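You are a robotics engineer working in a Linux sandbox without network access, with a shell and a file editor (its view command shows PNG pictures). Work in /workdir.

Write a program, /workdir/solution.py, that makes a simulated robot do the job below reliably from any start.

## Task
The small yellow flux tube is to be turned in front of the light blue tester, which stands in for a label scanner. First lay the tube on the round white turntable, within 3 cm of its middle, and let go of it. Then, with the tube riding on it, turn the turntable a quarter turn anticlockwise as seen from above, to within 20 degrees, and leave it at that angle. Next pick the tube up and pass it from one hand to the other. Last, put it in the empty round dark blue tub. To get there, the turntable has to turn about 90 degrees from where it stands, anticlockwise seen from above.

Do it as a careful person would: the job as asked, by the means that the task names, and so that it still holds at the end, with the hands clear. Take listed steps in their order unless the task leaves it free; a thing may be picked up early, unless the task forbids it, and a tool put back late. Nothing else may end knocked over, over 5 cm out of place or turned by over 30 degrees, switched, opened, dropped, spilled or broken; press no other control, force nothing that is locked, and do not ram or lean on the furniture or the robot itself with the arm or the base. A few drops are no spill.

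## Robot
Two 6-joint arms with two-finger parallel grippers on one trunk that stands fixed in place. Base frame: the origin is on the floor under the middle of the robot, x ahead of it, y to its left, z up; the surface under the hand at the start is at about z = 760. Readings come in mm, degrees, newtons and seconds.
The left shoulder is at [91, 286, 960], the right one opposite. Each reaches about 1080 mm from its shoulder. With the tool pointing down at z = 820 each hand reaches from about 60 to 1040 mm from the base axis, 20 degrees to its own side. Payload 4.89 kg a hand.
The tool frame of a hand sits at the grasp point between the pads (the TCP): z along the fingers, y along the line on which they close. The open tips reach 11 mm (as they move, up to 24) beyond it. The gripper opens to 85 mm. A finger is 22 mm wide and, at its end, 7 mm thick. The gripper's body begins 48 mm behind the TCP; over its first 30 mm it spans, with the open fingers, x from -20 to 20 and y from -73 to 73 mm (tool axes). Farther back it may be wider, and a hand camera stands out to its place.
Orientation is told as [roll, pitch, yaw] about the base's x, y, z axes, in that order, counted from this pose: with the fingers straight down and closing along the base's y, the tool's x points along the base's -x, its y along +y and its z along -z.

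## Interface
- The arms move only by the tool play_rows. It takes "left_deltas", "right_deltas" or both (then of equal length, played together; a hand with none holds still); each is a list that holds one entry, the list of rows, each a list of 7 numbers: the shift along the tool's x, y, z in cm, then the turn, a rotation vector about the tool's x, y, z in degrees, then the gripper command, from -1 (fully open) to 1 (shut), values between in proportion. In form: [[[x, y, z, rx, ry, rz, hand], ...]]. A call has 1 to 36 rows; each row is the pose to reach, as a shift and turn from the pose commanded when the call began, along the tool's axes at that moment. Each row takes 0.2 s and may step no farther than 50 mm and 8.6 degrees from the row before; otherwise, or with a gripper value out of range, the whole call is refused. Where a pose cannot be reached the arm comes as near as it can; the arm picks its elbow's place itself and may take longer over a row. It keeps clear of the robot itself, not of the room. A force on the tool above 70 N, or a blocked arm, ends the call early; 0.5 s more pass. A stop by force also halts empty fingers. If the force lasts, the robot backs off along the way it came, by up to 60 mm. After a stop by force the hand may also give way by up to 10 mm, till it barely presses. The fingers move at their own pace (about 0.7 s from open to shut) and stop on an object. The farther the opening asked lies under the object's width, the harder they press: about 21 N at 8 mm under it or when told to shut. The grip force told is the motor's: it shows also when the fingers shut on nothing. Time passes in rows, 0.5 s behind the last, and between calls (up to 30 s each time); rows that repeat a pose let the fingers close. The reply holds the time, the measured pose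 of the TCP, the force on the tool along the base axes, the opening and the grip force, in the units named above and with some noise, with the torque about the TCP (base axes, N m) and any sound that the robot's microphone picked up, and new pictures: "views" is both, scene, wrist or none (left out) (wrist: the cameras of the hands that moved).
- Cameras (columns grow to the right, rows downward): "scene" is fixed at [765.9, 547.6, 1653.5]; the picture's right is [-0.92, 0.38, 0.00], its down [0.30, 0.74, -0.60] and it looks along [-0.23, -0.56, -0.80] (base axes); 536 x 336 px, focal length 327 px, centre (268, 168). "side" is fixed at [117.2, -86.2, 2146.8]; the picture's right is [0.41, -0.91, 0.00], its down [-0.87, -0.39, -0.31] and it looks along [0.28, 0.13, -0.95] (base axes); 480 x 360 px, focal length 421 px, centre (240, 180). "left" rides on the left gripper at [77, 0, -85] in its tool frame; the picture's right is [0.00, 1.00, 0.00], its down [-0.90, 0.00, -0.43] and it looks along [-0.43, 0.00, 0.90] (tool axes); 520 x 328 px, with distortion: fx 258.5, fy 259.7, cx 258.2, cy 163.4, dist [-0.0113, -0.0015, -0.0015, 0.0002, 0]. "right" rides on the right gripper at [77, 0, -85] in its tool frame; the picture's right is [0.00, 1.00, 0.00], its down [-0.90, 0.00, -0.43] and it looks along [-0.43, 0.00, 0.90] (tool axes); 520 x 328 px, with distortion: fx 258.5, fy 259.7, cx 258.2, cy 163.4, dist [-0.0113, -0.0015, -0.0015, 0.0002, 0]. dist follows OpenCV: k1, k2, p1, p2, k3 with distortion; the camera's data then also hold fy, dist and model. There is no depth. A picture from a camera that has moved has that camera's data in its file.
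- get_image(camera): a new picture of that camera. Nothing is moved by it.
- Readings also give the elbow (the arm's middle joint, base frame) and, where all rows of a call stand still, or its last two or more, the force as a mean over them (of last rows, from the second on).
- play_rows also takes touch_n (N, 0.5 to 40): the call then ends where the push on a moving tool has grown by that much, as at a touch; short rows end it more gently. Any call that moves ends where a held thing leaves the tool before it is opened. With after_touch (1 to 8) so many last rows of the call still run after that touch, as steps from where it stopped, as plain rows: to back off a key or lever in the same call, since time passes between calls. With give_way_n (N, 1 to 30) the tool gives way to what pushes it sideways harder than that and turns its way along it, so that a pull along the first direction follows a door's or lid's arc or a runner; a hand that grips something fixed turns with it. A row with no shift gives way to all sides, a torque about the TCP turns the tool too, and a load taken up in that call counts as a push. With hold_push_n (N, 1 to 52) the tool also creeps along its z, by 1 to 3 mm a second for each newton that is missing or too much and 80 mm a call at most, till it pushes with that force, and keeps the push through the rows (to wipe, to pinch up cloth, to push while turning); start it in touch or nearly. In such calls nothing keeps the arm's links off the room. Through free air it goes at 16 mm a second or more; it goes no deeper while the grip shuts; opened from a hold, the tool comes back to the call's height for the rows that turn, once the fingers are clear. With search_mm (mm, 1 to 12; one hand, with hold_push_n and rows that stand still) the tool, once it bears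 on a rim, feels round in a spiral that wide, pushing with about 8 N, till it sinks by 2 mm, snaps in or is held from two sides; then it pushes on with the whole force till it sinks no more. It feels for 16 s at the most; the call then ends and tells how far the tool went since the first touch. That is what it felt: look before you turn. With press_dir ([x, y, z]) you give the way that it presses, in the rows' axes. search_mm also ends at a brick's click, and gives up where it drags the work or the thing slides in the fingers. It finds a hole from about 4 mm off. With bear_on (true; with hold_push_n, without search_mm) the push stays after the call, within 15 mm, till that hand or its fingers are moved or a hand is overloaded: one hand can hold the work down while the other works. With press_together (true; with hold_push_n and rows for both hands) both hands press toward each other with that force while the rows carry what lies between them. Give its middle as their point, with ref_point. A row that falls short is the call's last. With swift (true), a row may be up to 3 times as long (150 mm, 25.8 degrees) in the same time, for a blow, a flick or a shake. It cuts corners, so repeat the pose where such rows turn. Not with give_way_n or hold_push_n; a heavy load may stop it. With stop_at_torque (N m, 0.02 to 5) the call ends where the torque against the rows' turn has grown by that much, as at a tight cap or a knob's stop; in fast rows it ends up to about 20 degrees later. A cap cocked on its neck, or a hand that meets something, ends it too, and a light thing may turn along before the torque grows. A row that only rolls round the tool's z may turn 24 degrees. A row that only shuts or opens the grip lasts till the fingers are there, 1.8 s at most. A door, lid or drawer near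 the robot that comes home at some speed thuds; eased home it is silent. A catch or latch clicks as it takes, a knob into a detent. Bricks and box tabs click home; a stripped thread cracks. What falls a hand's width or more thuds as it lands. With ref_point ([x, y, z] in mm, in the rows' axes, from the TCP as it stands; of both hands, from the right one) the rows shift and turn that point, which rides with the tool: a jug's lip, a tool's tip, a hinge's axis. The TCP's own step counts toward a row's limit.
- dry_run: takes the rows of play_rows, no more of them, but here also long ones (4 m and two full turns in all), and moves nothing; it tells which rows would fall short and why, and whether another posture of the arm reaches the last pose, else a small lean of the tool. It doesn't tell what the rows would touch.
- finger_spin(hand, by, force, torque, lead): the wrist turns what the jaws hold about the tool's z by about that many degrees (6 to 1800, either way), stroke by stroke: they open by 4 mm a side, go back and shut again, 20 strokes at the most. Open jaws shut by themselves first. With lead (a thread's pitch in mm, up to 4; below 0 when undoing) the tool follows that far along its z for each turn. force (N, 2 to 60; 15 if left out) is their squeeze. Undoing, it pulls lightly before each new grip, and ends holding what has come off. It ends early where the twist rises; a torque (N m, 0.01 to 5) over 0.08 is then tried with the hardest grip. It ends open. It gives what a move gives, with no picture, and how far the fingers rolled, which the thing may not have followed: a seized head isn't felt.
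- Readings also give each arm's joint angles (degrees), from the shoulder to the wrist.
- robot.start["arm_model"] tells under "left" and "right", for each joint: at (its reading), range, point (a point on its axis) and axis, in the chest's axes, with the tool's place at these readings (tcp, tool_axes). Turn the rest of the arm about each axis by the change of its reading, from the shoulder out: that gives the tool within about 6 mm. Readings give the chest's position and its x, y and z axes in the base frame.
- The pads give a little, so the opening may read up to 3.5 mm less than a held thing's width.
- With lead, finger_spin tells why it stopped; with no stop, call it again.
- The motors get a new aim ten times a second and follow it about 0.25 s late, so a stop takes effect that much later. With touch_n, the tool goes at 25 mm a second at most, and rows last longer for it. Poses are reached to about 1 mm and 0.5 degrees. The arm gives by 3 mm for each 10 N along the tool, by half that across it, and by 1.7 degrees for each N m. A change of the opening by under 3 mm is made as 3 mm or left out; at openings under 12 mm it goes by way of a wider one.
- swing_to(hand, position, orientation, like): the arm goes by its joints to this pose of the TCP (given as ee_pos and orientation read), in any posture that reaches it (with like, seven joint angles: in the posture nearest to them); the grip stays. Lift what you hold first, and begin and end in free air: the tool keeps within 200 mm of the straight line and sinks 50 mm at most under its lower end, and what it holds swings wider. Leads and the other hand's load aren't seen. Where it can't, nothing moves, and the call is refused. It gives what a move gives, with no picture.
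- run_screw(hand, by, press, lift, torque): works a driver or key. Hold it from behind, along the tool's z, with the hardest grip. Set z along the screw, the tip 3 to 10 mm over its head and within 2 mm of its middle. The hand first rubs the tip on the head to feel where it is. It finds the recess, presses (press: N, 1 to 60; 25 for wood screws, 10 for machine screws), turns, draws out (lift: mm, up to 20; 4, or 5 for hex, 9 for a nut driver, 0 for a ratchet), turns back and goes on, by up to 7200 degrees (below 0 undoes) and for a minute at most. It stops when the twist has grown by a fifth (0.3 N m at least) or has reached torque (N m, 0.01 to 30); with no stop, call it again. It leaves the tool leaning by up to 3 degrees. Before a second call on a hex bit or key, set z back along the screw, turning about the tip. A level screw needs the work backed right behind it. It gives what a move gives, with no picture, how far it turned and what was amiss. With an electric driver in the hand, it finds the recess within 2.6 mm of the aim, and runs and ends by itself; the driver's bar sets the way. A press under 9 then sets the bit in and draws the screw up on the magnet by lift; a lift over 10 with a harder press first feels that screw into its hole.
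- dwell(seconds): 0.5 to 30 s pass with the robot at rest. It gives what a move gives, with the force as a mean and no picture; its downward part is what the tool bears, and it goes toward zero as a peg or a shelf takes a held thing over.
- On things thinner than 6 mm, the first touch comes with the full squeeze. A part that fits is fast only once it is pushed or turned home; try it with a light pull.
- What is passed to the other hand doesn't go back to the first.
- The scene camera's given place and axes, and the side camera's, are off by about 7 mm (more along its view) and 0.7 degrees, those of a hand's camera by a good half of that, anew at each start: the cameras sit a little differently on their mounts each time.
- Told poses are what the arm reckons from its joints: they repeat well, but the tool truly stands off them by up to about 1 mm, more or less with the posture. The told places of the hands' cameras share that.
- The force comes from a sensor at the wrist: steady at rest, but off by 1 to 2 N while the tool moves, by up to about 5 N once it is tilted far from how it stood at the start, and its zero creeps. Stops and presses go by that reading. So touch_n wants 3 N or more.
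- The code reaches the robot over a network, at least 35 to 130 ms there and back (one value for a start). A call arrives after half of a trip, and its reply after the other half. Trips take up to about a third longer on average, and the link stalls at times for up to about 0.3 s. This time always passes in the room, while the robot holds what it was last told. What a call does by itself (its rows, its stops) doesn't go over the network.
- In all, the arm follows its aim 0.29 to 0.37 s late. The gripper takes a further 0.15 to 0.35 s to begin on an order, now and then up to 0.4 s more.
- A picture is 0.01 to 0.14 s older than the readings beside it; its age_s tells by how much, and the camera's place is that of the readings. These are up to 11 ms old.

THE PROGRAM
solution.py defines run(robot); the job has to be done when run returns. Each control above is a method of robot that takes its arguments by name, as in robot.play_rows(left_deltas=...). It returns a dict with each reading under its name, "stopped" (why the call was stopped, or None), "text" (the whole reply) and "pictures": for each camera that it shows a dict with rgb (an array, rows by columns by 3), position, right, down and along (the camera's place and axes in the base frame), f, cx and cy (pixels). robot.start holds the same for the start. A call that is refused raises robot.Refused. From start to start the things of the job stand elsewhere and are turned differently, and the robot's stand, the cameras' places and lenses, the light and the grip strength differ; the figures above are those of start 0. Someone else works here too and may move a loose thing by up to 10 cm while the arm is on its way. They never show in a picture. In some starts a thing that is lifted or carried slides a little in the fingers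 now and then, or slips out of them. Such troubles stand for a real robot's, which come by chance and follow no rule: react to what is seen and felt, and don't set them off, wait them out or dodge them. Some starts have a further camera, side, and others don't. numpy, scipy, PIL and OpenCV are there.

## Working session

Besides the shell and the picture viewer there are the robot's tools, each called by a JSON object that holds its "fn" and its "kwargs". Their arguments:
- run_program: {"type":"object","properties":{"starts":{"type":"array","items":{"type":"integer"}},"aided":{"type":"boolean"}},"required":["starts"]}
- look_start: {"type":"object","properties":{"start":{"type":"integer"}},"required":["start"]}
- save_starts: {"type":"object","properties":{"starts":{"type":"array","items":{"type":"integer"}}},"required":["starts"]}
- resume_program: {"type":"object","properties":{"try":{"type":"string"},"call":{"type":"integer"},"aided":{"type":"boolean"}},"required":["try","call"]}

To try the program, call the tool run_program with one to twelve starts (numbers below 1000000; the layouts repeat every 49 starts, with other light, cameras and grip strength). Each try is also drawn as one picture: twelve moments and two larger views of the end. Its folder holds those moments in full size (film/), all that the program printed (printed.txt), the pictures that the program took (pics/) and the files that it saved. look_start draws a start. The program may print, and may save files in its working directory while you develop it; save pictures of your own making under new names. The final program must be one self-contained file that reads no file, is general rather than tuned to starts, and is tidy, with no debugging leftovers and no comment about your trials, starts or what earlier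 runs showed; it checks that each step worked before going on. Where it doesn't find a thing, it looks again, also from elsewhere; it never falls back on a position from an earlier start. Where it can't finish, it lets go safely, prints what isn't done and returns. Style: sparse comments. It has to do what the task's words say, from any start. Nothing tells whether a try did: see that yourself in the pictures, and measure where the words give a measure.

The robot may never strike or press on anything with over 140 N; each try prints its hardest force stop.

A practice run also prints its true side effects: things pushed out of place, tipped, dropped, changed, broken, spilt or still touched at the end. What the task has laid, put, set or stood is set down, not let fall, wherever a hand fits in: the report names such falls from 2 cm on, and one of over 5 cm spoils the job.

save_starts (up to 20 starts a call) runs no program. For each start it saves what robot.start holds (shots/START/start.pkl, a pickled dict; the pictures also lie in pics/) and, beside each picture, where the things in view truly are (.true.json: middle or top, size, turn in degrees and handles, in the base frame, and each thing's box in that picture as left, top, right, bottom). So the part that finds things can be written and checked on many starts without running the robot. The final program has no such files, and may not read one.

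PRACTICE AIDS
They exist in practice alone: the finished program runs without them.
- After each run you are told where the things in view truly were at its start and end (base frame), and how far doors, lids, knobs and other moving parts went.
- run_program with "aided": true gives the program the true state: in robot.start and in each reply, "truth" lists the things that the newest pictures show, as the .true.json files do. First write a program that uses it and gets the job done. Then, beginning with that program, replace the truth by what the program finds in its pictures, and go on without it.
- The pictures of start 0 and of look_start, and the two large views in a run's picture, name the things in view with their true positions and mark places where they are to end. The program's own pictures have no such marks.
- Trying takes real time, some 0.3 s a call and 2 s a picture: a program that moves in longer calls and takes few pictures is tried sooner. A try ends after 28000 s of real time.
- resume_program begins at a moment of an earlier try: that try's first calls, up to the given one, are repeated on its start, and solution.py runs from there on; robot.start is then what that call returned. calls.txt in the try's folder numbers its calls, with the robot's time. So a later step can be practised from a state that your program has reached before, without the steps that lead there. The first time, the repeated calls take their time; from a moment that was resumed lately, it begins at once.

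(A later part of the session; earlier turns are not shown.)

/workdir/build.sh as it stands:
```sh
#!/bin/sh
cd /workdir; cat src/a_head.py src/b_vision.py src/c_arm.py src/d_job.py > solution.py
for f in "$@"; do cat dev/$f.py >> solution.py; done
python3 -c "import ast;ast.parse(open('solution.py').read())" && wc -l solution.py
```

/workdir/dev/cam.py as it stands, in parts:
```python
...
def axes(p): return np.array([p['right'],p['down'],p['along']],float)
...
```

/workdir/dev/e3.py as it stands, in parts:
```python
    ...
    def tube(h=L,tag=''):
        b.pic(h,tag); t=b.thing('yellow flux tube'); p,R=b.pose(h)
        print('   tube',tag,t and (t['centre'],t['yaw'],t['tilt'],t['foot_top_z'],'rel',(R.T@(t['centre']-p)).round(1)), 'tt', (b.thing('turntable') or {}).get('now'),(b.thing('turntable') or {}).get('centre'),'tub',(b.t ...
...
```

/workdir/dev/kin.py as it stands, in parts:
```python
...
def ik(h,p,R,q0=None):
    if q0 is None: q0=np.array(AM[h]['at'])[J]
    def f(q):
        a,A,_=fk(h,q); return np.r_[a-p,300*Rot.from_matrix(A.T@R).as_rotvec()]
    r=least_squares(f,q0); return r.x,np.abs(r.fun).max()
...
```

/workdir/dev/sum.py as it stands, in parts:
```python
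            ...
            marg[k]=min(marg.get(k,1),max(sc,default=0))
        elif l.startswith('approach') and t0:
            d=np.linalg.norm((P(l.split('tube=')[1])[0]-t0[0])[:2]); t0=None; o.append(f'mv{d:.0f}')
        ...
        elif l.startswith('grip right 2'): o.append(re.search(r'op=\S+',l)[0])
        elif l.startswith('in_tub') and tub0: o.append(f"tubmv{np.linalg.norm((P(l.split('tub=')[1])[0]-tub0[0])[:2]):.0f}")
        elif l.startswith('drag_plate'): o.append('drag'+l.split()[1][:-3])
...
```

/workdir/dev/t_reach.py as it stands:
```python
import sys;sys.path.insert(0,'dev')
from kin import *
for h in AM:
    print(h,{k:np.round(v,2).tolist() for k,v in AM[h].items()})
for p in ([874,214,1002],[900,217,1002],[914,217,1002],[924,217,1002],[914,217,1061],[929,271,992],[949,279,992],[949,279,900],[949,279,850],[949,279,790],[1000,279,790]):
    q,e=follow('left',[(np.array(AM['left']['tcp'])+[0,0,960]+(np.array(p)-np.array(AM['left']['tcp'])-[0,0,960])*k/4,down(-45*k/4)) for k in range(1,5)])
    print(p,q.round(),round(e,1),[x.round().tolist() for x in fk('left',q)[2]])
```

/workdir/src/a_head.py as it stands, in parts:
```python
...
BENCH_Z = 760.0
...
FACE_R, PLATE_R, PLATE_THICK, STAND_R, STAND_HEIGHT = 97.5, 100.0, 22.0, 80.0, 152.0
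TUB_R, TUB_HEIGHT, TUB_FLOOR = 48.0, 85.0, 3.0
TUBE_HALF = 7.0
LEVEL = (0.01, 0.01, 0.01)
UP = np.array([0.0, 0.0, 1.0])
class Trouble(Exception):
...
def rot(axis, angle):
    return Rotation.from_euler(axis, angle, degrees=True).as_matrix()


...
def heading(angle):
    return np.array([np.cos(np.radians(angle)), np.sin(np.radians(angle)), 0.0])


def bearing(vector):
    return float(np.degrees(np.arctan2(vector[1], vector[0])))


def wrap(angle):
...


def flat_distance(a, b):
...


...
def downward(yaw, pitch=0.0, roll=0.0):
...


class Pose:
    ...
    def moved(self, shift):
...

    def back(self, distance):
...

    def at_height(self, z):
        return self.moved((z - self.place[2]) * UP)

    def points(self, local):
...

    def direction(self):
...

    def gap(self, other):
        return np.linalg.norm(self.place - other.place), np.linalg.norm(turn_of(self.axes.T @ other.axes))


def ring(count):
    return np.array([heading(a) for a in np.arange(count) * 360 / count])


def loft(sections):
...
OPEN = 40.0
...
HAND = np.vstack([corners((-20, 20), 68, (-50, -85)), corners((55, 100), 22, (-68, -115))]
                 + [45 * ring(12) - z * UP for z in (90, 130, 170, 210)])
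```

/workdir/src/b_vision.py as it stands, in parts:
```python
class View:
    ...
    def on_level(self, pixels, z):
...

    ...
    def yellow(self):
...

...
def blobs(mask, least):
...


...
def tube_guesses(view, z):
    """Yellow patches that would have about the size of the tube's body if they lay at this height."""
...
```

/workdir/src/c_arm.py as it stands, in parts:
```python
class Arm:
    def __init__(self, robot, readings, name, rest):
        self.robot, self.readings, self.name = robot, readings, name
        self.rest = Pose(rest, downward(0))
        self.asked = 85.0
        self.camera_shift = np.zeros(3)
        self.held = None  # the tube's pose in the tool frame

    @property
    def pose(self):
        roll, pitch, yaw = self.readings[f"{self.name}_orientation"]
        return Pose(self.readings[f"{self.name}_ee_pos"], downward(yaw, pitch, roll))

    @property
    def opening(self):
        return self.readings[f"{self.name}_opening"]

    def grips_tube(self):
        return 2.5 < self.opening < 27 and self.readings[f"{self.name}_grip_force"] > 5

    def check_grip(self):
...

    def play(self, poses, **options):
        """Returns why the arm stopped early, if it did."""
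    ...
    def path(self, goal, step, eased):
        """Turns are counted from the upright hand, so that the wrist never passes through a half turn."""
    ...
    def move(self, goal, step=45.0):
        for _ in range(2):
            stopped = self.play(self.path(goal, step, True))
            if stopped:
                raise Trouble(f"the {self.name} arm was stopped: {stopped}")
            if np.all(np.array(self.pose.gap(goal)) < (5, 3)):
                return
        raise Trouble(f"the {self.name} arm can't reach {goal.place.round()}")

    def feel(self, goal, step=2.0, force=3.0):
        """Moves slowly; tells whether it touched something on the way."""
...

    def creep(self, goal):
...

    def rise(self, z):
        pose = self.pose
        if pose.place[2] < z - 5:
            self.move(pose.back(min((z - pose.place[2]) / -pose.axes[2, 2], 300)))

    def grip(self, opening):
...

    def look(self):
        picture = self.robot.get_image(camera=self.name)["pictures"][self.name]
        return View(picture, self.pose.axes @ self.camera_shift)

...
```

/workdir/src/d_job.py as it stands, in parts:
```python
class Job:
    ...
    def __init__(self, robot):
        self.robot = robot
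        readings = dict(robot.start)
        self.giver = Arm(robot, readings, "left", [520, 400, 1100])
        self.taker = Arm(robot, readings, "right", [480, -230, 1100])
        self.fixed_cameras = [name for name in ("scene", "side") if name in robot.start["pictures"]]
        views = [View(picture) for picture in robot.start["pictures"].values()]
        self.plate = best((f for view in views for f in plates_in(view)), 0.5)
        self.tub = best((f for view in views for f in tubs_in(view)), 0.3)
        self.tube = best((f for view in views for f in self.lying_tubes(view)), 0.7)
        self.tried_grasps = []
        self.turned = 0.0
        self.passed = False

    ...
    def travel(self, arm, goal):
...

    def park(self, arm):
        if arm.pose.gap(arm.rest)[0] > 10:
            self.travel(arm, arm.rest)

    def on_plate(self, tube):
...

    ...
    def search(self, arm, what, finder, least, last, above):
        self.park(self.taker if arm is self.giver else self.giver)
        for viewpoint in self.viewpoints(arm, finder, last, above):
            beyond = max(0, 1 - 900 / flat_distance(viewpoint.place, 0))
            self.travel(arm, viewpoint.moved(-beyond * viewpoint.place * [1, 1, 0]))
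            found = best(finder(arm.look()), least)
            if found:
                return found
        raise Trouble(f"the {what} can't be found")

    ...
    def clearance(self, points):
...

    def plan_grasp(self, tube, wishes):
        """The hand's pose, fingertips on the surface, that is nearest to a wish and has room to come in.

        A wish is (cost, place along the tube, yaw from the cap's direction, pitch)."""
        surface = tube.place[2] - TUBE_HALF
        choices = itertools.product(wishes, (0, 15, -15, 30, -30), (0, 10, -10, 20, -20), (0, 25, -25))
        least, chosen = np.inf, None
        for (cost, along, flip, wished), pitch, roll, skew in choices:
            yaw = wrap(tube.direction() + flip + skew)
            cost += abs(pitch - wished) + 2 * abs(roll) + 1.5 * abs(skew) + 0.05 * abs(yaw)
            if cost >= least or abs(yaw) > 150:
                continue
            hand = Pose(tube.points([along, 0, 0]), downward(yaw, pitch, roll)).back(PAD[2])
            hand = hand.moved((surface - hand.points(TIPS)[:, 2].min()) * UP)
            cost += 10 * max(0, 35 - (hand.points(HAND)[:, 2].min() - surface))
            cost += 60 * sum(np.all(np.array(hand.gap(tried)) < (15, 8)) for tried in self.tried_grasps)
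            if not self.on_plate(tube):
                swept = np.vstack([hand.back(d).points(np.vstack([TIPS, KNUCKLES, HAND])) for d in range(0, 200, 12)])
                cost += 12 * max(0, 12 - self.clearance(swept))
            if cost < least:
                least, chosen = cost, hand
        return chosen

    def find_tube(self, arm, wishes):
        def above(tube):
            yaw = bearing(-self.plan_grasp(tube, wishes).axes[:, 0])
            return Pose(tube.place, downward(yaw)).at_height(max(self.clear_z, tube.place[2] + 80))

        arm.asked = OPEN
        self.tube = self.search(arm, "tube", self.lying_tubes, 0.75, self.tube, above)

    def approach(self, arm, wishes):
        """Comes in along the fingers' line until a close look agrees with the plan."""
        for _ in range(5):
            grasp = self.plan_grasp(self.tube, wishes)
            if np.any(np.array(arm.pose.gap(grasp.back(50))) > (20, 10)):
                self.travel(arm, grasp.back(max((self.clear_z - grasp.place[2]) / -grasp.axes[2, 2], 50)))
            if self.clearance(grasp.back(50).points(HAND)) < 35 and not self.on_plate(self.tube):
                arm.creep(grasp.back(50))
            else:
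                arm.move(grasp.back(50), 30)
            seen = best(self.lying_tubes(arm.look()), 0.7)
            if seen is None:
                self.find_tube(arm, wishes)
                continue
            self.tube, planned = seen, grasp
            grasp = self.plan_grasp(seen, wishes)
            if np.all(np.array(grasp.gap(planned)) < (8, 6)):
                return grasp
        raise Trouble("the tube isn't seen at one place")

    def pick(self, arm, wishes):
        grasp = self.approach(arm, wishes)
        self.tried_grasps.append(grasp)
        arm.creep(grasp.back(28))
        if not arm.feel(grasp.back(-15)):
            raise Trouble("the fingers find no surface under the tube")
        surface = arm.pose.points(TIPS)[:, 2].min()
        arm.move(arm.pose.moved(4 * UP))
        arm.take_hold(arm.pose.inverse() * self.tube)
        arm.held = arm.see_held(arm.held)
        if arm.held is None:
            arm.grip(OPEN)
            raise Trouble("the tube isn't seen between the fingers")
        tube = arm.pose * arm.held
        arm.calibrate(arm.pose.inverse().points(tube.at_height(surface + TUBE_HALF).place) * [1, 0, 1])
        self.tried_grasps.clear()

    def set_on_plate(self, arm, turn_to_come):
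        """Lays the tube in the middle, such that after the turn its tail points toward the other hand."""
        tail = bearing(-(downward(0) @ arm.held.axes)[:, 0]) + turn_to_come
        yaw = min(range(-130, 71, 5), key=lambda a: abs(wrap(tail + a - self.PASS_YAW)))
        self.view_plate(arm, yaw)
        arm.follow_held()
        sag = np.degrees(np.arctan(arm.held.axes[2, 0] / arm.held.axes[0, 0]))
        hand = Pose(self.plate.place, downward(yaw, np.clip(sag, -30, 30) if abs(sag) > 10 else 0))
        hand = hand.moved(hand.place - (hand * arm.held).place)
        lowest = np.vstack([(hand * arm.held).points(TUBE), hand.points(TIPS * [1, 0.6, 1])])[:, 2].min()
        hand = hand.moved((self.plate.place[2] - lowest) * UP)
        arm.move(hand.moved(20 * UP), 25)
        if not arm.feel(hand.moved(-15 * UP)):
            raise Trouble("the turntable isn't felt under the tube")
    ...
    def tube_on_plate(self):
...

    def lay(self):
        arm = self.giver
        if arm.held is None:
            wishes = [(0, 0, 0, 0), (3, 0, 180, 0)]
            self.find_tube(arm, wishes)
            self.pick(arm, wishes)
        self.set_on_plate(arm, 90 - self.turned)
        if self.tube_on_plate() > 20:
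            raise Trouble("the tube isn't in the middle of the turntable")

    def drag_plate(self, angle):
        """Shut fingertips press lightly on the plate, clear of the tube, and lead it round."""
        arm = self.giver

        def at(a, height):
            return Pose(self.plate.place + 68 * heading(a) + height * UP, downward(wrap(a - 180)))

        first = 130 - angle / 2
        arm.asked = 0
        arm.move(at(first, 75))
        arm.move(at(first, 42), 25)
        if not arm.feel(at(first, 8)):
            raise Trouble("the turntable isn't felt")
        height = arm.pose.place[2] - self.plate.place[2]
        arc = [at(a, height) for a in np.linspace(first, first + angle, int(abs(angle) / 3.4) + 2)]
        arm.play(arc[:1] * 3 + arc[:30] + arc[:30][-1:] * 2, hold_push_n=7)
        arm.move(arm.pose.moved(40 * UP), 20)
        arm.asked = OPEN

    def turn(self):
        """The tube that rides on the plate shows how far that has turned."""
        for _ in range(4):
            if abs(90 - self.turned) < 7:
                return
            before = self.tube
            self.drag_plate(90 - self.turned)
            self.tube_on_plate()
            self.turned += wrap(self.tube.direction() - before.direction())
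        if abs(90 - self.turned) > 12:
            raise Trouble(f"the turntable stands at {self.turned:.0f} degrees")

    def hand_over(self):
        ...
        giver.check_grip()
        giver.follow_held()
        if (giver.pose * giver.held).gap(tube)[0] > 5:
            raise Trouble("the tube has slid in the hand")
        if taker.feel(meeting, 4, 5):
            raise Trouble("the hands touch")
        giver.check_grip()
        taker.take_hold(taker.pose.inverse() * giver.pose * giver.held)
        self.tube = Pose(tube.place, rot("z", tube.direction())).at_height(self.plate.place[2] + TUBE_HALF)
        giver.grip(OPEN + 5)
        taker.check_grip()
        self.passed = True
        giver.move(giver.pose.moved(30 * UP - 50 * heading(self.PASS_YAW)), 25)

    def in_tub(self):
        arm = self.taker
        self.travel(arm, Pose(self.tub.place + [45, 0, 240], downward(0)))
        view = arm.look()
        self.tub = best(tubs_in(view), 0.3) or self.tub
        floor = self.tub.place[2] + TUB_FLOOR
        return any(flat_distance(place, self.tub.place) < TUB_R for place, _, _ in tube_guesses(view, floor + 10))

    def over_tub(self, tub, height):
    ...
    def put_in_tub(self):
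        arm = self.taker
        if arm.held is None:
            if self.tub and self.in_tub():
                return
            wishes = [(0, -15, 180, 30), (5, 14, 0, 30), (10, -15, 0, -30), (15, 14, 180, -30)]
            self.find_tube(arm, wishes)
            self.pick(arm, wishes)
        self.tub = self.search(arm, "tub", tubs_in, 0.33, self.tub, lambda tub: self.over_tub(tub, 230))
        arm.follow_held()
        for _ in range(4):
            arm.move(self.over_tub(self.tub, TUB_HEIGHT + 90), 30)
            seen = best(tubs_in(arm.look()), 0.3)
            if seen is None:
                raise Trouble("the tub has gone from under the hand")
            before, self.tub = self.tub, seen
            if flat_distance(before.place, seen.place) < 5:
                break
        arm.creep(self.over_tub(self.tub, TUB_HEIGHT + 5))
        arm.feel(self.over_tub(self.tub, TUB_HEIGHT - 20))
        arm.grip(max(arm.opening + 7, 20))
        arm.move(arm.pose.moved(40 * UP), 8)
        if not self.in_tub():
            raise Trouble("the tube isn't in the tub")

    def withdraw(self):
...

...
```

```bash
cd /workdir && sed -i 's/print(h,{k:np.round(v,2).tolist() for k,v in AM\[h\].items()})/print(h,AM[h])/' dev/t_reach.py && python3 dev/t_reach.py
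```

```text
left {'at': [-13.17, -4.73, 0.0, 96.88, 92.12, 90.01, -13.18], 'range': [[-170.0, 170.0], [-95.0, 112.0], [0.0, 0.0], [2.0, 164.0], [-66.0, 273.0], [-170.0, 170.0], [-175.0, 175.0]], 'point': [[60.0, 420.0, 0.0], [91.5, 285.6, 0.0], [91.5, 285.6, 0.0], [27.5, 405.2, 423.6], [408.9, 494.5, 408.9], [437.8, 370.8, 408.9], [535.2, 393.6, 308.8]], 'axis': [[0.0, 0.0, -1.0], [-0.2279, 0.9737, 0.0], [0.0, 0.0, 0.0], [-0.2279, 0.9737, 0.0], [0.2279, -0.9737, 0.0], [0.9737, 0.2279, -0.0004], [0.0005, -0.0001, 1.0]], 'slides': [False, False, False, False, False, False, False], 'tcp': [535.1, 393.6, 166.8], 'tool_axes': [[-1.0, 0.0002, 0.0005], [0.0002, 1.0, 0.0001], [-0.0005, 0.0001, -1.0]]}
right {'at': [12.67, 2.85, 0.0, 88.14, 91.04, 89.99, 12.59], 'range': [[-170.0, 170.0], [-95.0, 112.0], [0.0, 0.0], [2.0, 164.0], [-66.0, 273.0], [-170.0, 170.0], [-175.0, 175.0]], 'point': [[60.0, -420.0, 0.0], [29.7, -285.4, 0.0], [29.7, -285.4, 0.0], [79.1, -408.5, 424.5], [461.5, -322.6, 417.7], [433.6, -198.7, 417.7], [531.3, -176.7, 317.8]], 'axis': [[0.0, 0.0, 1.0], [-0.2193, 0.9757, 0.0], [0.0, 0.0, 0.0], [-0.2193, 0.9757, 0.0], [0.2193, -0.9757, 0.0], [-0.9757, -0.2193, -0.0008], [0.0008, 0.0004, -1.0]], 'slides': [False, False, False, False, False, False, False], 'tcp': [531.4, -176.6, 175.7], 'tool_axes': [[-1.0, -0.0014, -0.0008], [-0.0014, 1.0, 0.0004], [0.0008, 0.0004, -1.0]]}
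[874, 214, 1002] [  5.  53.  34.  86.  90. -40.] 0.0 [[60.0, 420.0, 960.0], [48.0, 282.0, 960.0], [396.0, 383.0, 1218.0], [785.0, 349.0, 1244.0], [774.0, 223.0, 1244.0], [874.0, 214.0, 1144.0]]
[900, 217, 1002] [  5.  60.  19.  79.  90. -40.] 0.0 [[60.0, 420.0, 960.0], [49.0, 282.0, 960.0], [427.0, 383.0, 1172.0], [811.0, 352.0, 1244.0], [800.0, 225.0, 1244.0], [900.0, 217.0, 1144.0]]
[914, 217, 1002] [  5.  70.   0.  70.  90. -40.] 0.7 [[60.0, 420.0, 960.0], [49.0, 282.0, 960.0], [457.0, 381.0, 1108.0], [823.0, 352.0, 1244.0], [813.0, 225.0, 1244.0], [913.0, 217.0, 1144.0]]
[924, 217, 1002] [  4.  70.   0.  71.  90. -41.] 5.4 [[60.0, 420.0, 960.0], [49.0, 282.0, 960.0], [458.0, 382.0, 1106.0], [825.0, 354.0, 1240.0], [815.0, 227.0, 1240.0], [916.0, 219.0, 1142.0]]
[914, 217, 1061] [  4.  66.   0.  68.  90. -41.] 11.8 [[60.0, 420.0, 960.0], [49.0, 282.0, 960.0], [446.0, 383.0, 1134.0], [803.0, 356.0, 1294.0], [793.0, 229.0, 1294.0], [897.0, 221.0, 1198.0]]
[929, 271, 992] [  1.  70.   0.  71.  90. -44.] 0.8 [[60.0, 420.0, 960.0], [58.0, 282.0, 960.0], [460.0, 406.0, 1102.0], [830.0, 400.0, 1233.0], [828.0, 273.0, 1233.0], [928.0, 271.0, 1134.0]]
[949, 279, 992] [  0.  71.   0.  73.  90. -45.] 10.1 [[60.0, 420.0, 960.0], [59.0, 282.0, 960.0], [462.0, 411.0, 1099.0], [832.0, 409.0, 1227.0], [831.0, 282.0, 1227.0], [935.0, 281.0, 1130.0]]
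[949, 279, 900] [  0.  70.  14.  84.  90. -45.] 0.0 [[60.0, 420.0, 960.0], [59.0, 282.0, 960.0], [460.0, 410.0, 1104.0], [850.0, 407.0, 1142.0], [849.0, 280.0, 1142.0], [949.0, 279.0, 1042.0]]
[949, 279, 850] [  0.  70.  23.  92.  90. -45.] 0.0 [[60.0, 420.0, 960.0], [59.0, 282.0, 960.0], [458.0, 410.0, 1108.0], [850.0, 407.0, 1092.0], [849.0, 280.0, 1092.0], [949.0, 279.0, 992.0]]
[949, 279, 790] [  0.  72.  28.  99.  90. -45.] 0.0 [[60.0, 420.0, 960.0], [59.0, 282.0, 960.0], [463.0, 410.0, 1095.0], [850.0, 407.0, 1032.0], [849.0, 280.0, 1032.0], [949.0, 279.0, 932.0]]
[1000, 279, 790] [  0.  85.   0.  88.  90. -45.] 15.7 [[60.0, 420.0, 960.0], [60.0, 282.0, 960.0], [484.0, 412.0, 994.0], [874.0, 410.0, 1026.0], [874.0, 283.0, 1026.0], [978.0, 282.0, 931.0]]
```

```bash
cd /workdir && cp -r src src_v2 && python3 - <<'E'
import re
def sub(path, old, new):
    s=open(path).read(); assert s.count(old)==1,(path,old,s.count(old)); open(path,'w').write(s.replace(old,new))
A='src/c_arm.py'; J='src/d_job.py'
sub(A,'''        self.held = None  # the tube's pose in the tool frame
''','''        self.held = None  # the tube's pose in the tool frame
        self.lost = None  # the tube's pose when it slipped out
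        model = robot.start["arm_model"][name]
        point, axis = np.array(model["point"]), np.array(model["axis"])
        self.shoulder = point[0] + robot.start["chest position"]
        self.length = np.linalg.norm(np.cross(np.diff(point[[1, 3, 4]], axis=0), axis[1]), axis=1).sum()
        self.wrist_aside = (point[5] - point[0]) @ axis[1]
        self.wrist_length = abs((point[6] - point[5]) @ axis[5])
        self.hand_length = abs((model["tcp"] - point[5]) @ axis[6])
''')
sub(A,'''    def grips_tube(self):
        return 2.5 <''','''    def lack(self, pose):
        """By how much the arm is too short for this pose, if the elbow is to keep a little bend."""
        wrist = pose.back(self.hand_length).place - self.shoulder
        across = heading(bearing(wrist) + np.degrees(np.arccos(self.wrist_aside / flat_distance(wrist, 0))))
        link = np.cross(pose.axes[:, 2], across)
        forearm_end = wrist - self.wrist_length * link / np.linalg.norm(link)
        return np.linalg.norm(np.cross(forearm_end, across)) - 0.985 * self.length

    def within_reach(self, pose):
        while self.lack(pose) > 0:
            pose = pose.moved(10 * heading(bearing(self.shoulder - pose.place)))
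        return pose

    def grips_tube(self):
        return 1.5 <''')
sub(A,'''            self.held = None
            raise Trouble(f"the tube slipped''','''            self.lost, self.held = self.pose * self.held, None
            raise Trouble(f"the tube slipped''')
sub(A,'''        pose = self.pose
        if pose.place[2] < z - 5:
            self.move(pose.back(min((z - pose.place[2]) / -pose.axes[2, 2], 300)))
''','''        if self.pose.place[2] < z - 5:
            self.move(self.within_reach(self.pose.back_to(z)))
''')
sub(A,'''    def look(self):''','''    def release(self):
        self.grip(max(self.opening + 7, 20))

    def look(self):''')
sub('src/a_head.py','''    def at_height(self, z):''','''    def back_to(self, z):
        return self.back(min((self.place[2] - z) / self.axes[2, 2], 350))

    def at_height(self, z):''')
sub(J,'''            beyond = max(0, 1 - 900 / flat_distance(viewpoint.place, 0))
            self.travel(arm, viewpoint.moved(-beyond * viewpoint.place * [1, 1, 0]))
''','''            self.travel(arm, arm.within_reach(viewpoint))
''')
sub(J,'def plan_grasp(self, tube, wishes):','def plan_grasp(self, arm, tube, wishes):')
sub(J,'abs(yaw) > 150','abs(yaw) > 135')
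sub(J,'''            cost += 60 * sum(''','''            cost += 30 * max(0, arm.lack(hand), arm.lack(hand.back_to(self.clear_z)))
            cost += 60 * sum(''')
sub(J,'''        def above(tube):
            yaw = bearing(-self.plan_grasp(tube, wishes).axes[:, 0])
            return Pose(tube.place, downward(yaw)).at_height(max(self.clear_z, tube.place[2] + 80))

        arm.asked = OPEN
        self.tube = self.search(arm, "tube", self.lying_tubes, 0.75, self.tube, above)
''','''        if arm.lost:
            surface = self.plate.place[2] if self.on_plate(arm.lost) else BENCH_Z
            self.tube = Pose(arm.lost.place, rot("z", arm.lost.direction())).at_height(surface + TUBE_HALF)
        arm.asked, arm.lost = OPEN, None
        self.tube = self.search(arm, "tube", self.lying_tubes, 0.75, self.tube,
                                lambda tube: self.plan_grasp(arm, tube, wishes).back_to(self.clear_z))
''')
sub(J,'''            grasp = self.plan_grasp(self.tube, wishes)
            if np.any(np.array(arm.pose.gap(grasp.back(50))) > (20, 10)):
                self.travel(arm, grasp.back(max((self.clear_z - grasp.place[2]) / -grasp.axes[2, 2], 50)))
            if self.clearance(grasp.back(50).points(HAND)) < 35 and not self.on_plate(self.tube):
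                arm.creep(grasp.back(50))
            else:
                arm.move(grasp.back(50), 30)
''','''            grasp = self.plan_grasp(arm, self.tube, wishes)
            if not arm.pose.near(grasp.back(50), 20, 10):
                self.travel(arm, arm.within_reach(grasp.back_to(self.clear_z)))
            self.tried_grasps.append(grasp)
            arm.creep(grasp.back(50))
            self.tried_grasps.pop()
''')
sub(J,'''            grasp = self.plan_grasp(seen, wishes)
            if np.all(np.array(grasp.gap(planned)) < (8, 6)):''','''            grasp = self.plan_grasp(arm, seen, wishes)
            if grasp.near(planned, 8, 6):''')
sub(J,'''sum(np.all(np.array(hand.gap(tried)) < (15, 8)) for tried in self.tried_grasps)''','''sum(hand.near(tried, 15, 8) for tried in self.tried_grasps)''')
sub(A,'''if np.all(np.array(self.pose.gap(goal)) < (5, 3)):''','''if self.pose.near(goal, 5, 3):''')
sub('src/a_head.py','''other.axes))


def ring''','''other.axes))

    def near(self, other, distance, angle):
        return bool(np.all(np.less(self.gap(other), (distance, angle))))


def ring''')
sub(J,'''        arm.play(arc[:1] * 3 + arc[:30] + arc[:30][-1:] * 2, hold_push_n=7)
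''','''        arm.play(arc[:1] * 3 + arc + arc[-1:] * 2, hold_push_n=7)
        self.turned += wrap(bearing(arm.pose.place - self.plate.place) - first)
''')
sub(J,'''        for _ in range(4):
            if abs(90 - self.turned) < 7:
                return
            before = self.tube
            self.drag_plate(90 - self.turned)
            self.tube_on_plate()
            self.turned += wrap(self.tube.direction() - before.direction())
''','''        for _ in range(4):
            if abs(90 - self.turned) < 7:
                return
            zero = self.tube.direction() - self.turned
            self.drag_plate(np.clip(90 - self.turned, -95, 95))
            if self.tube_on_plate() < 25:
                self.turned = wrap(self.tube.direction() - zero)
''')
sub(J,'''        self.tube = Pose(tube.place, rot("z", tube.direction())).at_height(self.plate.place[2] + TUBE_HALF)
        giver.grip(OPEN + 5)
        taker.check_grip()
        self.passed = True
''','''        giver.grip(OPEN + 5)
        taker.check_grip()
        self.passed = True
''')
sub(J,'''        floor = self.tub.place[2] + TUB_FLOOR
        return any(flat_distance(place, self.tub.place) < TUB_R for place, _, _ in tube_guesses(view, floor + 10))
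''','''        patches = [view.on_level(np.argwhere(blob)[:, ::-1], BENCH_Z + 15) for blob in blobs(view.yellow(), 60)]
        return any(flat_distance(patch.mean(0), self.tub.place) < TUB_R for patch in patches)
''')
sub(J,'''                break
        arm.creep(self.over_tub''','''                break
        else:
            raise Trouble("the tub isn't seen at one place")
        arm.creep(self.over_tub''')
sub(J,'''        arm.grip(max(arm.opening + 7, 20))
''','''        arm.release()
''')
sub(J,'''            if arm.held is None:
                arm.move(arm.pose.back(60), 20)
                arm.rise(self.clear_z)

    def persist(self, step):
        for tries_left in range(5, -1, -1):
            try:
                return step()
            except Trouble as trouble:
                if not tries_left:
                    raise
                print(f"Trying again: {trouble}.")
                self.withdraw()

    def let_go(self):
        for arm in (self.taker, self.giver):
            if arm.held is not None:
                self.set_on_plate(arm, 0)
            self.park(arm)
''','''            if arm.held is None and not arm.pose.near(arm.rest, 10, 5):
                arm.move(arm.within_reach(arm.pose.back(60)), 20)

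    def persist(self, step):
        for attempt in range(1, TRIES + 1):
            try:
                if attempt > 1:
                    self.withdraw()
                return step()
            except Trouble as trouble:
                if attempt == TRIES:
                    raise
                print(f"Trying again: {trouble}.")

    def let_go(self):
        for arm in sorted((self.taker, self.giver), key=lambda a: a.held is not None):
            if arm.held is not None:
                arm.feel(arm.pose.at_height(BENCH_Z), 4)
                arm.release()
            self.park(arm)
''')
sub(J,'''        if arm.pose.gap(arm.rest)[0] > 10:''','''        if not arm.pose.near(arm.rest, 10, 5):''')
sub('src/a_head.py','''TUB_R, TUB_HEIGHT, TUB_FLOOR = 48.0, 85.0, 3.0''','''TUB_R, TUB_HEIGHT = 48.0, 85.0''')
sub('src/a_head.py','''LEVEL = (0.01''','''TRIES = 8
LEVEL = (0.01''')
E
grep -n TUB_FLOOR src/* dev/*.py | head; ./build.sh trace
cat > dev/t_reach2.py <<'E'
import sys;sys.path.insert(0,'dev');sys.path.insert(0,'.')
import pickle,numpy as np,time
import kin, solution as S
class R: start=pickle.load(open('shots/0/start.pkl','rb'))
job=S.Job(R)
rng=np.random.default_rng(0)
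for arm in (job.giver,job.taker):
    print(arm.shoulder,arm.length,arm.wrist_aside,arm.wrist_length,arm.hand_length)
    for _ in range(8):
        P=S.Pose([rng.uniform(750,1000),rng.uniform(0,350)*(1 if arm.name=='left' else -1),rng.uniform(780,1050)],S.downward(rng.uniform(-90,90),rng.uniform(-30,30),rng.uniform(-20,20)))
        q,e=kin.ik(arm.name,P.place,P.axes)
        print(round(arm.lack(P),1),q.round(),round(e,1))
for p in ([926,219],[950,278],[1000,300],[1045,278],[1020,150],[900,300]):
  for d in (-45,0,-90):
    t=time.time()
    g=job.plan_grasp(job.giver,S.Pose([*p,767],S.rot('z',d)),[(0,0,0,0),(3,0,180,0)])
    print(p,d,S.Rotation.from_matrix(g.axes@S.downward(0)).as_euler('xyz',degrees=True).round(),round(job.giver.lack(g)),round(job.giver.lack(g.back_to(job.clear_z))),round(time.time()-t,2))
E
python3 dev/t_reach2.py
```

```text
dev/a_head_old.py:11:TUB_R, TUB_WALL, TUB_HEIGHT, TUB_FLOOR = 49.5, 2.5, 85.0, 3.0
dev/last_full.py:14:TUB_R, TUB_HEIGHT, TUB_FLOOR = 48.0, 85.0, 3.0
dev/last_full.py:676:        floor = self.tub.place[2] + TUB_FLOOR
dev/last_full.py:707:        lowest = max(TUB_FLOOR + hang - 2, TUB_HEIGHT - 19)
837 solution.py
[ 60.  420.  959.9] 817.0511579304468 -134.00665999999998 100.07454000000004 242.05362999999997
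-30.7 [ 19.  70.  37. 116. 113. -73.] 0.0
-115.4 [ -4.  46.  65. 126.  67.  80.] 0.0
192.2 [ 19.  74.   0.  75. 104. -42.] 86.7
-89.3 [ 14.  57.  58. 114. 102. -54.] 0.0
57.9 [ 6. 67.  0. 66. 78. 93.] 22.6
-25.6 [  8.  67.  35. 106.  84.  48.] 0.0
-1.1 [ -3.  56.  21.  70.  86. -29.] 0.0
16.6 [ 16.  79.   0.  75. 107.  87.] 2.2
[  60.  -420.   959.9] 817.0513615806026 133.99193000000002 100.07056999999993 242.08708
-14.5 [-1. 54. 29. 55. 87. 41.] 0.0
-131.0 [ 18.  47.  69. 139.  96. -34.] 0.0
-100.2 [ 13.  56.  61. 129.  83.  -1.] 0.0
-218.2 [ -8.  36.  88. 136.  76.  66.] 0.0
-81.0 [-10.  48.  55.  98.  70.   4.] 0.0
83.2 [ 4. 73.  0. 79. 77.  6.] 37.7
-60.3 [ -5.  48.  49.  89.  66. -86.] 0.0
150.9 [  0.  85.   0.  69. 106. -60.] 77.1
[926, 219] -45 [  0. -15. -45.] -80 -83 0.0
[926, 219] 0 [  0. -15.   0.] -88 -101 0.01
[926, 219] -90 [ 10.   0. -90.] -67 -59 0.01
[950, 278] -45 [  0. -15. -45.] -65 -66 0.0
[950, 278] 0 [  0. -15.   0.] -76 -91 0.01
[950, 278] -90 [ 10.   0. -90.] -56 -49 0.0
[1000, 300] -45 [  0. -15. -45.] -17 -19 0.01
[1000, 300] 0 [  0. -15.   0.] -30 -47 0.01
[1000, 300] -90 [ 10.   0. -90.] -9 -5 0.0
[1045, 278] -45 [  0.  30. 135.] -14 -71 0.03
[1045, 278] 0 [  0. -30.   0.] -35 -128 0.03
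[1045, 278] -90 [ 20.   0. -90.] -1 -41 0.01
[1020, 150] -45 [  0.  30. 135.] -20 -91 0.03
[1020, 150] 0 [ -0. -30. -25.] -33 -126 0.03
[1020, 150] -90 [ 20. -15. -90.] -12 -67 0.03
[900, 300] -45 [  0.   0. -45.] -64 -16 0.0
[900, 300] 0 [0. 0. 0.] -64 -16 0.0
[900, 300] -90 [  0.   0. -90.] -64 -16 0.0
```

```bash
cd /workdir && cat > dev/ed.py <<'E'
def sub(path, old, new):
    s=open(path).read(); assert s.count(old)==1,(path,old,s.count(old)); open(path,'w').write(s.replace(old,new))
H='src/a_head.py'; V='src/b_vision.py'; A='src/c_arm.py'; J='src/d_job.py'
E
python3 - <<'E'
import sys;sys.path.insert(0,'dev')
from ed import *
sub(J,'''            self.tried_grasps.append(grasp)
            arm.creep(grasp.back(50))
            self.tried_grasps.pop()
''','''            if arm.feel(grasp.back(50), 5, 6):
                self.tried_grasps.append(grasp)
                raise Trouble("something is in the way to the tube")
''')
sub(J,'''            zero = self.tube.direction() - self.turned
''','')
sub(J,'wrap(self.tube.direction() - zero)','wrap(self.tube.direction() - self.laid_direction)')
sub(J,'''        self.set_on_plate(arm, 90 - self.turned)
        if self.tube_on_plate() > 20:
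            raise Trouble("the tube isn't in the middle of the turntable")
''','''        self.set_on_plate(arm, 90)
        if self.tube_on_plate() > 20:
            raise Trouble("the tube isn't in the middle of the turntable")
        self.laid_direction = self.tube.direction()
''')
sub(J,'''        self.turned = 0.0
''','''        self.laid_direction = None
        self.turned = 0.0
''')
E
sed -i "s/elif l.startswith('approach') and t0:/elif l.startswith('approach') and t0 and 'tube=' in l:/; s/elif l.startswith('in_tub') and tub0:/elif l.startswith('in_tub') and tub0 and 'tub=' in l:/" dev/sum.py
./build.sh trace; python3 dev/sum.py 'runs/013*' | cut -c1-250
```

```text
838 solution.py
013_start61 mv5 drag90 l[-2,0,4]p-2 r[4,0,4]p0 tubT830.1 op=20.0 tubmv1 | 0.45:0.71 0.75:1 0.7:0.99 0.55:0.82 0.6:1 0.33:0.71 0.3:0.63
013_start62 mv59 drag90 l[-3,0,5]p-3 r[1,7,6]p0 tubT833.0 op=19.5 tubmv1 | 0.45:0.8 0.75:1 0.7:0.53 0.55:0.9 0.6:0.99 0.33:0.7 0.3:0.61
013_start63 mv53 drag90 r[2,-2,4]p0 tubT832.3 op=20.3 tubmv6 | 0.45:0.71 0.75:0.93 0.7:0.72 0.55:0.82 0.6:0.9 0.33:0.63 0.3:0.54
013_start64 move left P[924.2,217.0,1002.3][180,0,135] !! Trouble("the left arm can't reach [ 924.  217. 1002.]" approach  left  !! Trouble("the left arm can't reach [ 924.  217. 1002.]") move left P[914.6,217.1,1061.3][180,0,135] 20 !! Trouble("the 
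013_start65 mv3 [call 18] STOP stopped in row 5 (left hand): the held thing left the tool; the commanded pose is now move left P[797.3,342.1,991.9][-180,0,136] !! Trouble('the tube slipped out of the left hand') drag90 r[0,-1,10]p-1 tubT833.0 op=20.5
013_start66 mv8 drag90 l[-3,-1,4]p-3 r[2,3,10]p-1 tubT830.9 op=19.6 tubmv19 | 0.45:0.7 0.75:1 0.7:1 0.55:0.81 0.6:0.99 0.33:0.6 0.3:0.58
013_start67 move left P[948.6,278.7,991.7][180,0,136] !! Trouble("the left arm can't reach [949. 279. 992.]") approach  left  !! Trouble("the left arm can't reach [949. 279. 992.]") move left P[928.5,271.3,1050.3][180,0,135] 20 !! Trouble("the left a
013_start68 mv11 drag90 r[2,4,5]p0 tubT831.2 op=19.8 tubmv3 | 0.45:0.71 0.75:1 0.7:1 0.55:0.94 0.6:0.99 0.33:0.71 0.3:0.57
013_start69 mv1 drag90 l[-3,1,5]p-4 r[5,-5,5]p0 tubT833.7 op=20.0 tubmv2 | 0.45:0.82 0.75:0.99 0.7:0.99 0.55:0.85 0.6:0.95 0.33:0.69 0.3:0.57
013_start70 mv14 drag90 r[4,4,7]p0 tubT832.8 op=20.4 tubmv19 | 0.45:0.76 0.75:0.99 0.7:1 0.55:0.79 0.6:0.99 0.33:0.67 0.3:0.61
013_start71 move left P[939.1,303.4,1001.0][180,0,136] !! Trouble("the left arm can't reach [ 939.  303. 1001.]" approach  left  !! Trouble("the left arm can't reach [ 939.  303. 1001.]") move left P[930.7,302.2,1059.9][180,0,136] 20 !! Trouble("the 
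013_start72 mv67 drag90 r[5,2,3]p1 tubT831.6 op=19.7 tubmv5 | 0.45:0.63 0.75:0.95 0.7:0.58 0.55:0.85 0.6:0.99 0.33:0.69 0.3:0.59
```

{"fn": "run_program", "kwargs": {"starts": [64,67,71]}}

```text
start 64: the program ran to its end; ended at 144 s after 70 calls; force stops 0; side effects: none; picture: runs/014_start64/film.png
truly, at the start (base frame, mm): yellow flux tube middle [926.0, 219.0, 767.0], turned -45.0 degrees; turntable plate top [792.0, 57.0, 912.0], turned -135.0 degrees; turntable middle [792.0, 57.0, 906.0], turned to 0.0 degrees (shut 0.0, open 360.0); dark blue tub middle [390.0, -141.0, 803.0], turned -104.0 degrees; turntable base middle [792.0, 57.0, 895.0], turned -135.0 degrees; red test probe middle [503.0, -290.0, 769.0], turned 135.0 degrees; unwound stator core middle [792.0, 57.0, 825.0], turned -135.0 degrees; earth lead middle [800.0, -252.0, 766.0]
truly, at the end (base frame, mm): yellow flux tube middle [388.0, -128.0, 769.0], turned 175.0 degrees; turntable plate top [792.0, 57.0, 912.0], turned -47.0 degrees; turntable middle [792.0, 57.0, 906.0], turned to 88.2 degrees (shut 0.0, open 360.0); dark blue tub middle [391.0, -141.0, 803.0], turned -104.0 degrees; red test probe middle [503.0, -290.0, 769.0], turned 135.0 degrees; probe lead middle [683.0, -409.0, 764.0]
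truly, parts that move: turntable turns from 0 (shut) to 360 (open) degrees: 0 at the start, 0 to 88.2 on the way, 88.2 at the end; coil tester power key slides from 0 (shut) to 2 (open) mm: -0 at the start, -0 to -0 on the way, -0 at the end; coil tester test key slides from 0 (shut) to 2 (open) mm: -0 at the start, -0 to -0 on the way, -0 at the end
Done: the turntable was turned by 88 degrees and the tube is in the tub.

start 67: the program ran to its end; ended at 165 s after 78 calls; force stops 0; side effects: none; picture: runs/014_start67/film.png
truly, at the start (base frame, mm): yellow flux tube middle [950.0, 278.0, 767.0], turned -45.0 degrees; turntable plate top [827.0, 92.0, 912.0], turned -135.0 degrees; turntable middle [827.0, 92.0, 906.0], turned to 0.0 degrees (shut 0.0, open 360.0); dark blue tub middle [431.0, -78.0, 803.0], turned 160.0 degrees; red test probe middle [538.0, -254.0, 769.0], turned 135.0 degrees; turntable base middle [827.0, 92.0, 895.0], turned -135.0 degrees; unwound stator core middle [827.0, 92.0, 825.0], turned -135.0 degrees; probe lead middle [719.0, -374.0, 764.0]; earth lead middle [835.0, -217.0, 766.0]
truly, at the end (base frame, mm): yellow flux tube middle [433.0, -70.0, 769.0], turned 170.0 degrees; turntable plate top [827.0, 92.0, 912.0], turned -47.0 degrees; turntable middle [827.0, 92.0, 906.0], turned to 88.1 degrees (shut 0.0, open 360.0); dark blue tub middle [432.0, -78.0, 803.0], turned 160.0 degrees; red test probe middle [538.0, -254.0, 769.0], turned 135.0 degrees; probe lead middle [719.0, -374.0, 764.0]
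truly, parts that move: turntable turns from 0 (shut) to 360 (open) degrees: 0 at the start, 0 to 88.1 on the way, 88.1 at the end; coil tester power key slides from 0 (shut) to 2 (open) mm: -0 at the start, -0 to -0 on the way, -0 at the end; coil tester test key slides from 0 (shut) to 2 (open) mm: -0 at the start, -0 to -0 on the way, -0 at the end
Done: the turntable was turned by 88 degrees and the tube is in the tub.

start 71: the program ran to its end; ended at 146 s after 70 calls; force stops 0; side effects: none; picture: runs/014_start71/film.png
truly, at the start (base frame, mm): yellow flux tube middle [940.0, 304.0, 767.0], turned -45.0 degrees; turntable plate top [792.0, 127.0, 912.0], turned -135.0 degrees; turntable middle [792.0, 127.0, 906.0], turned to 0.0 degrees (shut 0.0, open 360.0); dark blue tub middle [394.0, -78.0, 803.0], turned -62.0 degrees; red test probe middle [503.0, -219.0, 769.0], turned 135.0 degrees; earth lead middle [800.0, -182.0, 766.0]; probe lead middle [683.0, -339.0, 764.0]; unwound stator core middle [792.0, 127.0, 825.0], turned -135.0 degrees; coil tester test key middle [906.0, -83.0, 796.0], slid to -0.0 (shut 0.0, open 2.0)
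truly, at the end (base frame, mm): yellow flux tube middle [394.0, -67.0, 773.0], turned 160.0 degrees; turntable plate top [792.0, 127.0, 912.0], turned -51.0 degrees; turntable middle [792.0, 127.0, 906.0], turned to 83.7 degrees (shut 0.0, open 360.0); dark blue tub middle [394.0, -78.0, 803.0], turned -62.0 degrees; red test probe middle [503.0, -219.0, 769.0], turned 135.0 degrees; probe lead middle [683.0, -339.0, 764.0]; turntable base middle [792.0, 127.0, 895.0], turned -135.0 degrees
truly, parts that move: turntable turns from 0 (shut) to 360 (open) degrees: 0 at the start, -0.1 to 83.7 on the way, 83.7 at the end; coil tester test key slides from 0 (shut) to 2 (open) mm: -0 at the start, -0 to -0 on the way, -0 at the end; coil tester power key slides from 0 (shut) to 2 (open) mm: -0 at the start, -0 to -0 on the way, -0 at the end
Done: the turntable was turned by 83 degrees and the tube is in the tub.
```

```bash
cd /workdir && python3 dev/sum.py 'runs/014*' | cut -c1-250; cut -c1-190 runs/014_start67/out.txt | sed -n 14,52p; grep -E "drag|tube_on|feel left" runs/014_start71/out.txt | cut -c1-170
```

```text
014_start64 mv7 drag90 r[6,5,-5]p1 tubT831.9 op=20.3 tubmv10 | 0.45:0.78 0.75:0.93 0.7:1 0.55:0.84 0.6:0.99 0.33:0.61 0.3:0.53
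014_start67 mv59 drag90 tubT830.2 op=20.0 tubmv34 | 0.45:0.79 0.75:0.98 0.7:0.99 0.55:0.87 0.6:0.98 0.33:0.56 0.3:0.63
014_start71 mv8 drag90 tubT830.6 op=19.9 tubmv9 | 0.45:0.77 0.75:0.99 0.7:0.98 0.55:0.88 0.6:0.99 0.33:0.63 0.3:0.64
survey  -> None plate=P[831.6,95.9,906.7][0,0,0] tube=P[936.9,263.5,769.3][-1,0,-46] tub=P[406.6,-100.6,758.9][0,0,0] turned=0.0 shift=[4.3, 4.7, 0.0]
move left P[895.5,306.2,991.7][180,15,134] -> None t=19.4 at[895.2, 306.6, 991.8] op=40.4 g=0.1 F=[-0.1, 0.2, 0.2] 
  [pic 3 call 9] left 
  best [1.0] least 0.75 -> P[950.1,278.3,765.3][0,0,-45]
move left P[907.0,320.9,991.7][-180,15,135] -> None t=21.5 at[906.9, 321.1, 991.8] op=40.4 g=0.0 F=[-0.2, 0.7, -0.3] 
feel left P[937.7,290.5,830.3][-180,15,135] 5 6 -> False t=29.2 at[937.9, 290.3, 830.4] op=40.4 g=0.1 F=[-0.3, 0.2, -0.7] 
  [pic 4 call 12] left 
  best [1.0] least 0.7 -> P[880.5,243.2,766.3][3,1,-126]
move left P[906.7,320.2,991.7][180,15,135] -> None t=31.6 at[907.1, 321.3, 991.6] op=40.4 g=0.1 F=[0.5, -0.1, -0.3] 
move left P[880.5,243.2,991.7][180,0,54] -> None t=35.6 at[880.7, 242.8, 991.4] op=40.4 g=0.1 F=[-1.1, 0.0, 0.4] 
feel left P[880.5,243.2,830.9][180,0,54] 5 6 -> False t=43.1 at[881.1, 242.9, 831.4] op=40.4 g=0.0 F=[-0.4, 0.5, -0.2] 
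  [pic 5 call 16] left 
  best [1.0] least 0.7 -> P[881.2,240.9,763.3][0,0,-128]
move left P[881.1,242.9,991.7][180,0,54] -> None t=45.4 at[880.5, 243.0, 991.3] op=40.4 g=0.0 F=[-0.2, 0.3, -0.6] 
move left P[849.7,265.3,991.7][170,0,52] -> None t=46.9 at[850.2, 265.6, 991.6] op=40.4 g=0.1 F=[0.2, -0.3, 0.2] 
feel left P[872.0,248.0,831.6][170,0,52] 5 6 -> False t=54.3 at[871.9, 247.8, 831.2] op=40.4 g=0.2 F=[0.0, 0.4, -0.1] 
  [pic 6 call 20] left 
  best [1.0] least 0.7 -> P[881.9,241.1,764.3][1,0,-127]
approach  left  -> P[879.5,242.9,783.3][170,0,53] plate=P[831.6,95.9,906.7][0,0,0] tube=P[881.9,241.1,764.3][1,0,-127] tub=P[406.6,-100.6,758.9][0,0,0] turned=0.0 shift=[4.3, 4.7, 0.0]
feel left P[875.7,245.8,810.9][170,0,53] 5.00 6.00 -> False t=56.4 at[876.1, 245.7, 811.2] op=40.4 g=0.1 F=[-0.4, 0.0, -0.4] 
feel left P[881.6,241.3,768.5][170,0,53] -> True t=60.1 at[879.6, 243.2, 786.7] op=40.4 g=0.2 F=[-1.1, -0.2, 0.3] stopped in row 16 (left hand): the force on the tool changed by as much as w
move left P[879.6,243.2,790.7][170,0,53] -> None t=61.3 at[879.5, 243.3, 790.7] op=40.4 g=0.0 F=[-0.1, -0.1, -0.1] 
grip left 0 -> None t=62.8 at[879.5, 243.3, 790.6] op=16.8 g=25.8 F=[-0.5, 0.0, 0.0] 
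  [pic 7 call 25] left 
  best [0.93] least 0.55 -> P[883.3,240.8,764.8][1,1,-129]
see_held left P[-0.2,-1.3,26.5][172,0,-180] -> P[0.2,0.0,26.2][171,0,-178] 
calibrate left [0.2, 0.0, 23.3] -> None [4.3, 4.7, -3.0]
move left P[850.8,263.6,991.7][170,0,53] -> None t=65.3 at[851.0, 264.7, 991.4] op=16.8 g=25.8 F=[-0.7, 0.5, -1.2] 
move left P[831.6,95.9,996.7][180,0,165] -> None t=70.5 at[830.8, 96.1, 997.6] op=16.8 g=25.2 F=[0.1, 0.7, -0.5] 
  [pic 8 call 28] left 
  best [0.87, 0.14, 0.1] least 0.45 -> P[831.6,96.2,910.3][0,0,0]
  [pic 9 call 29] left 
  best [0.87] least 0.55 -> P[831.9,97.9,973.6][-11,0,-17]
see_held left P[0.2,0.0,23.3][171,0,-178] -> P[-0.6,2.3,24.0][169,0,-178] 
move left P[830.4,94.2,962.4][180,0,165] 25 -> None t=72.5 at[830.8, 94.5, 962.1] op=16.8 g=26.1 F=[0.1, 0.4, -0.4] 
feel left P[830.4,94.2,927.4][180,0,165] -> True t=76.7 at[830.6, 94.2, 943.4] op=16.8 g=26.0 F=[-0.4, 0.2, -0.3] 
grip left 40.00 -> None t=78.1 at[830.6, 94.2, 943.4] op=40.4 g=0.1 F=[-0.3, 0.2, -0.3] 
move left P[830.8,94.0,995.3][180,0,165] -> None t=79.3 at[830.4, 94.3, 995.0] op=40.4 g=0.1 F=[-0.2, 0.3, -0.7] 
move left P[831.6,96.2,1000.3][180,0,75] -> None t=83.6 at[831.4, 95.4, 1000.8] op=40.4 g=0.1 F=[-0.9, 0.8, -0.8] 
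feel left P[926.0,317.2,839.0][-180,15,135] 5 6 -> False t=29.9 at[927.0, 316.9, 839.3] op=40.2 g=0.1 F=[-0.9, 0.7, 0.4] 
feel left P[931.0,314.7,818.0][180,15,135] 5.00 6.00 -> False t=32.3 at[930.8, 314.6, 818.1] op=40.2 g=0.1 F=[-0.7, 1.0, 0.9] 
feel left P[938.8,306.8,776.5][180,15,135] -> True t=37.0 at[937.5, 308.9, 784.3] op=40.2 g=0.1 F=[-0.9, 1.6, 1.7] stopped in row 20 (left hand): the force on the tool ch
feel left P[790.8,130.4,925.1][180,14,170] -> True t=52.5 at[790.7, 130.6, 939.7] op=18.9 g=32.8 F=[-0.5, 0.6, 0.6] 
tube_on_plate  -> 1.13 plate=P[795.6,132.7,910.0][0,0,0] tube=P[795.8,131.6,917.9][0,0,-14] tub=P[393.7,-69.9,758.2][0,0,0] turned=0.0 shift=[1.6, 1.6, 6.1]
feel left P[801.5,200.5,918.0][180,0,85] -> True t=67.1 at[801.4, 200.4, 935.1] op=0.0 g=22.7 F=[-0.3, 0.6, 0.7] stopped in row 12 (left hand): the force on the tool chan
drag_plate  90.00 -> None plate=P[795.6,132.7,910.0][0,0,0] tube=P[795.8,131.6,917.9][0,0,-14] tub=P[393.7,-69.9,758.2][0,0,0] turned=89.6 shift=[1.6, 1.6, 6.1]
tube_on_plate  -> 2.16 plate=P[789.1,133.8,910.3][0,0,0] tube=P[791.0,132.9,915.8][4,1,70] tub=P[393.7,-69.9,758.2][0,0,0] turned=89.6 shift=[1.6, 1.6, 6.1]
feel left P[795.9,146.0,981.2][180,0,70] 5 6 -> False t=86.4 at[796.4, 145.4, 981.1] op=39.9 g=0.1 F=[0.0, 0.7, 0.0] 
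feel left P[796.1,145.7,958.6][-180,0,70] 5.00 6.00 -> False t=88.8 at[796.2, 145.7, 959.0] op=39.9 g=0.0 F=[-0.2, 0.4, -0.7] 
feel left P[796.1,145.7,915.6][-180,0,70] -> True t=92.5 at[796.1, 145.6, 933.8] op=39.9 g=0.0 F=[0.3, 0.8, 0.9] stopped in row 15 (left hand): the force on the tool chan
```

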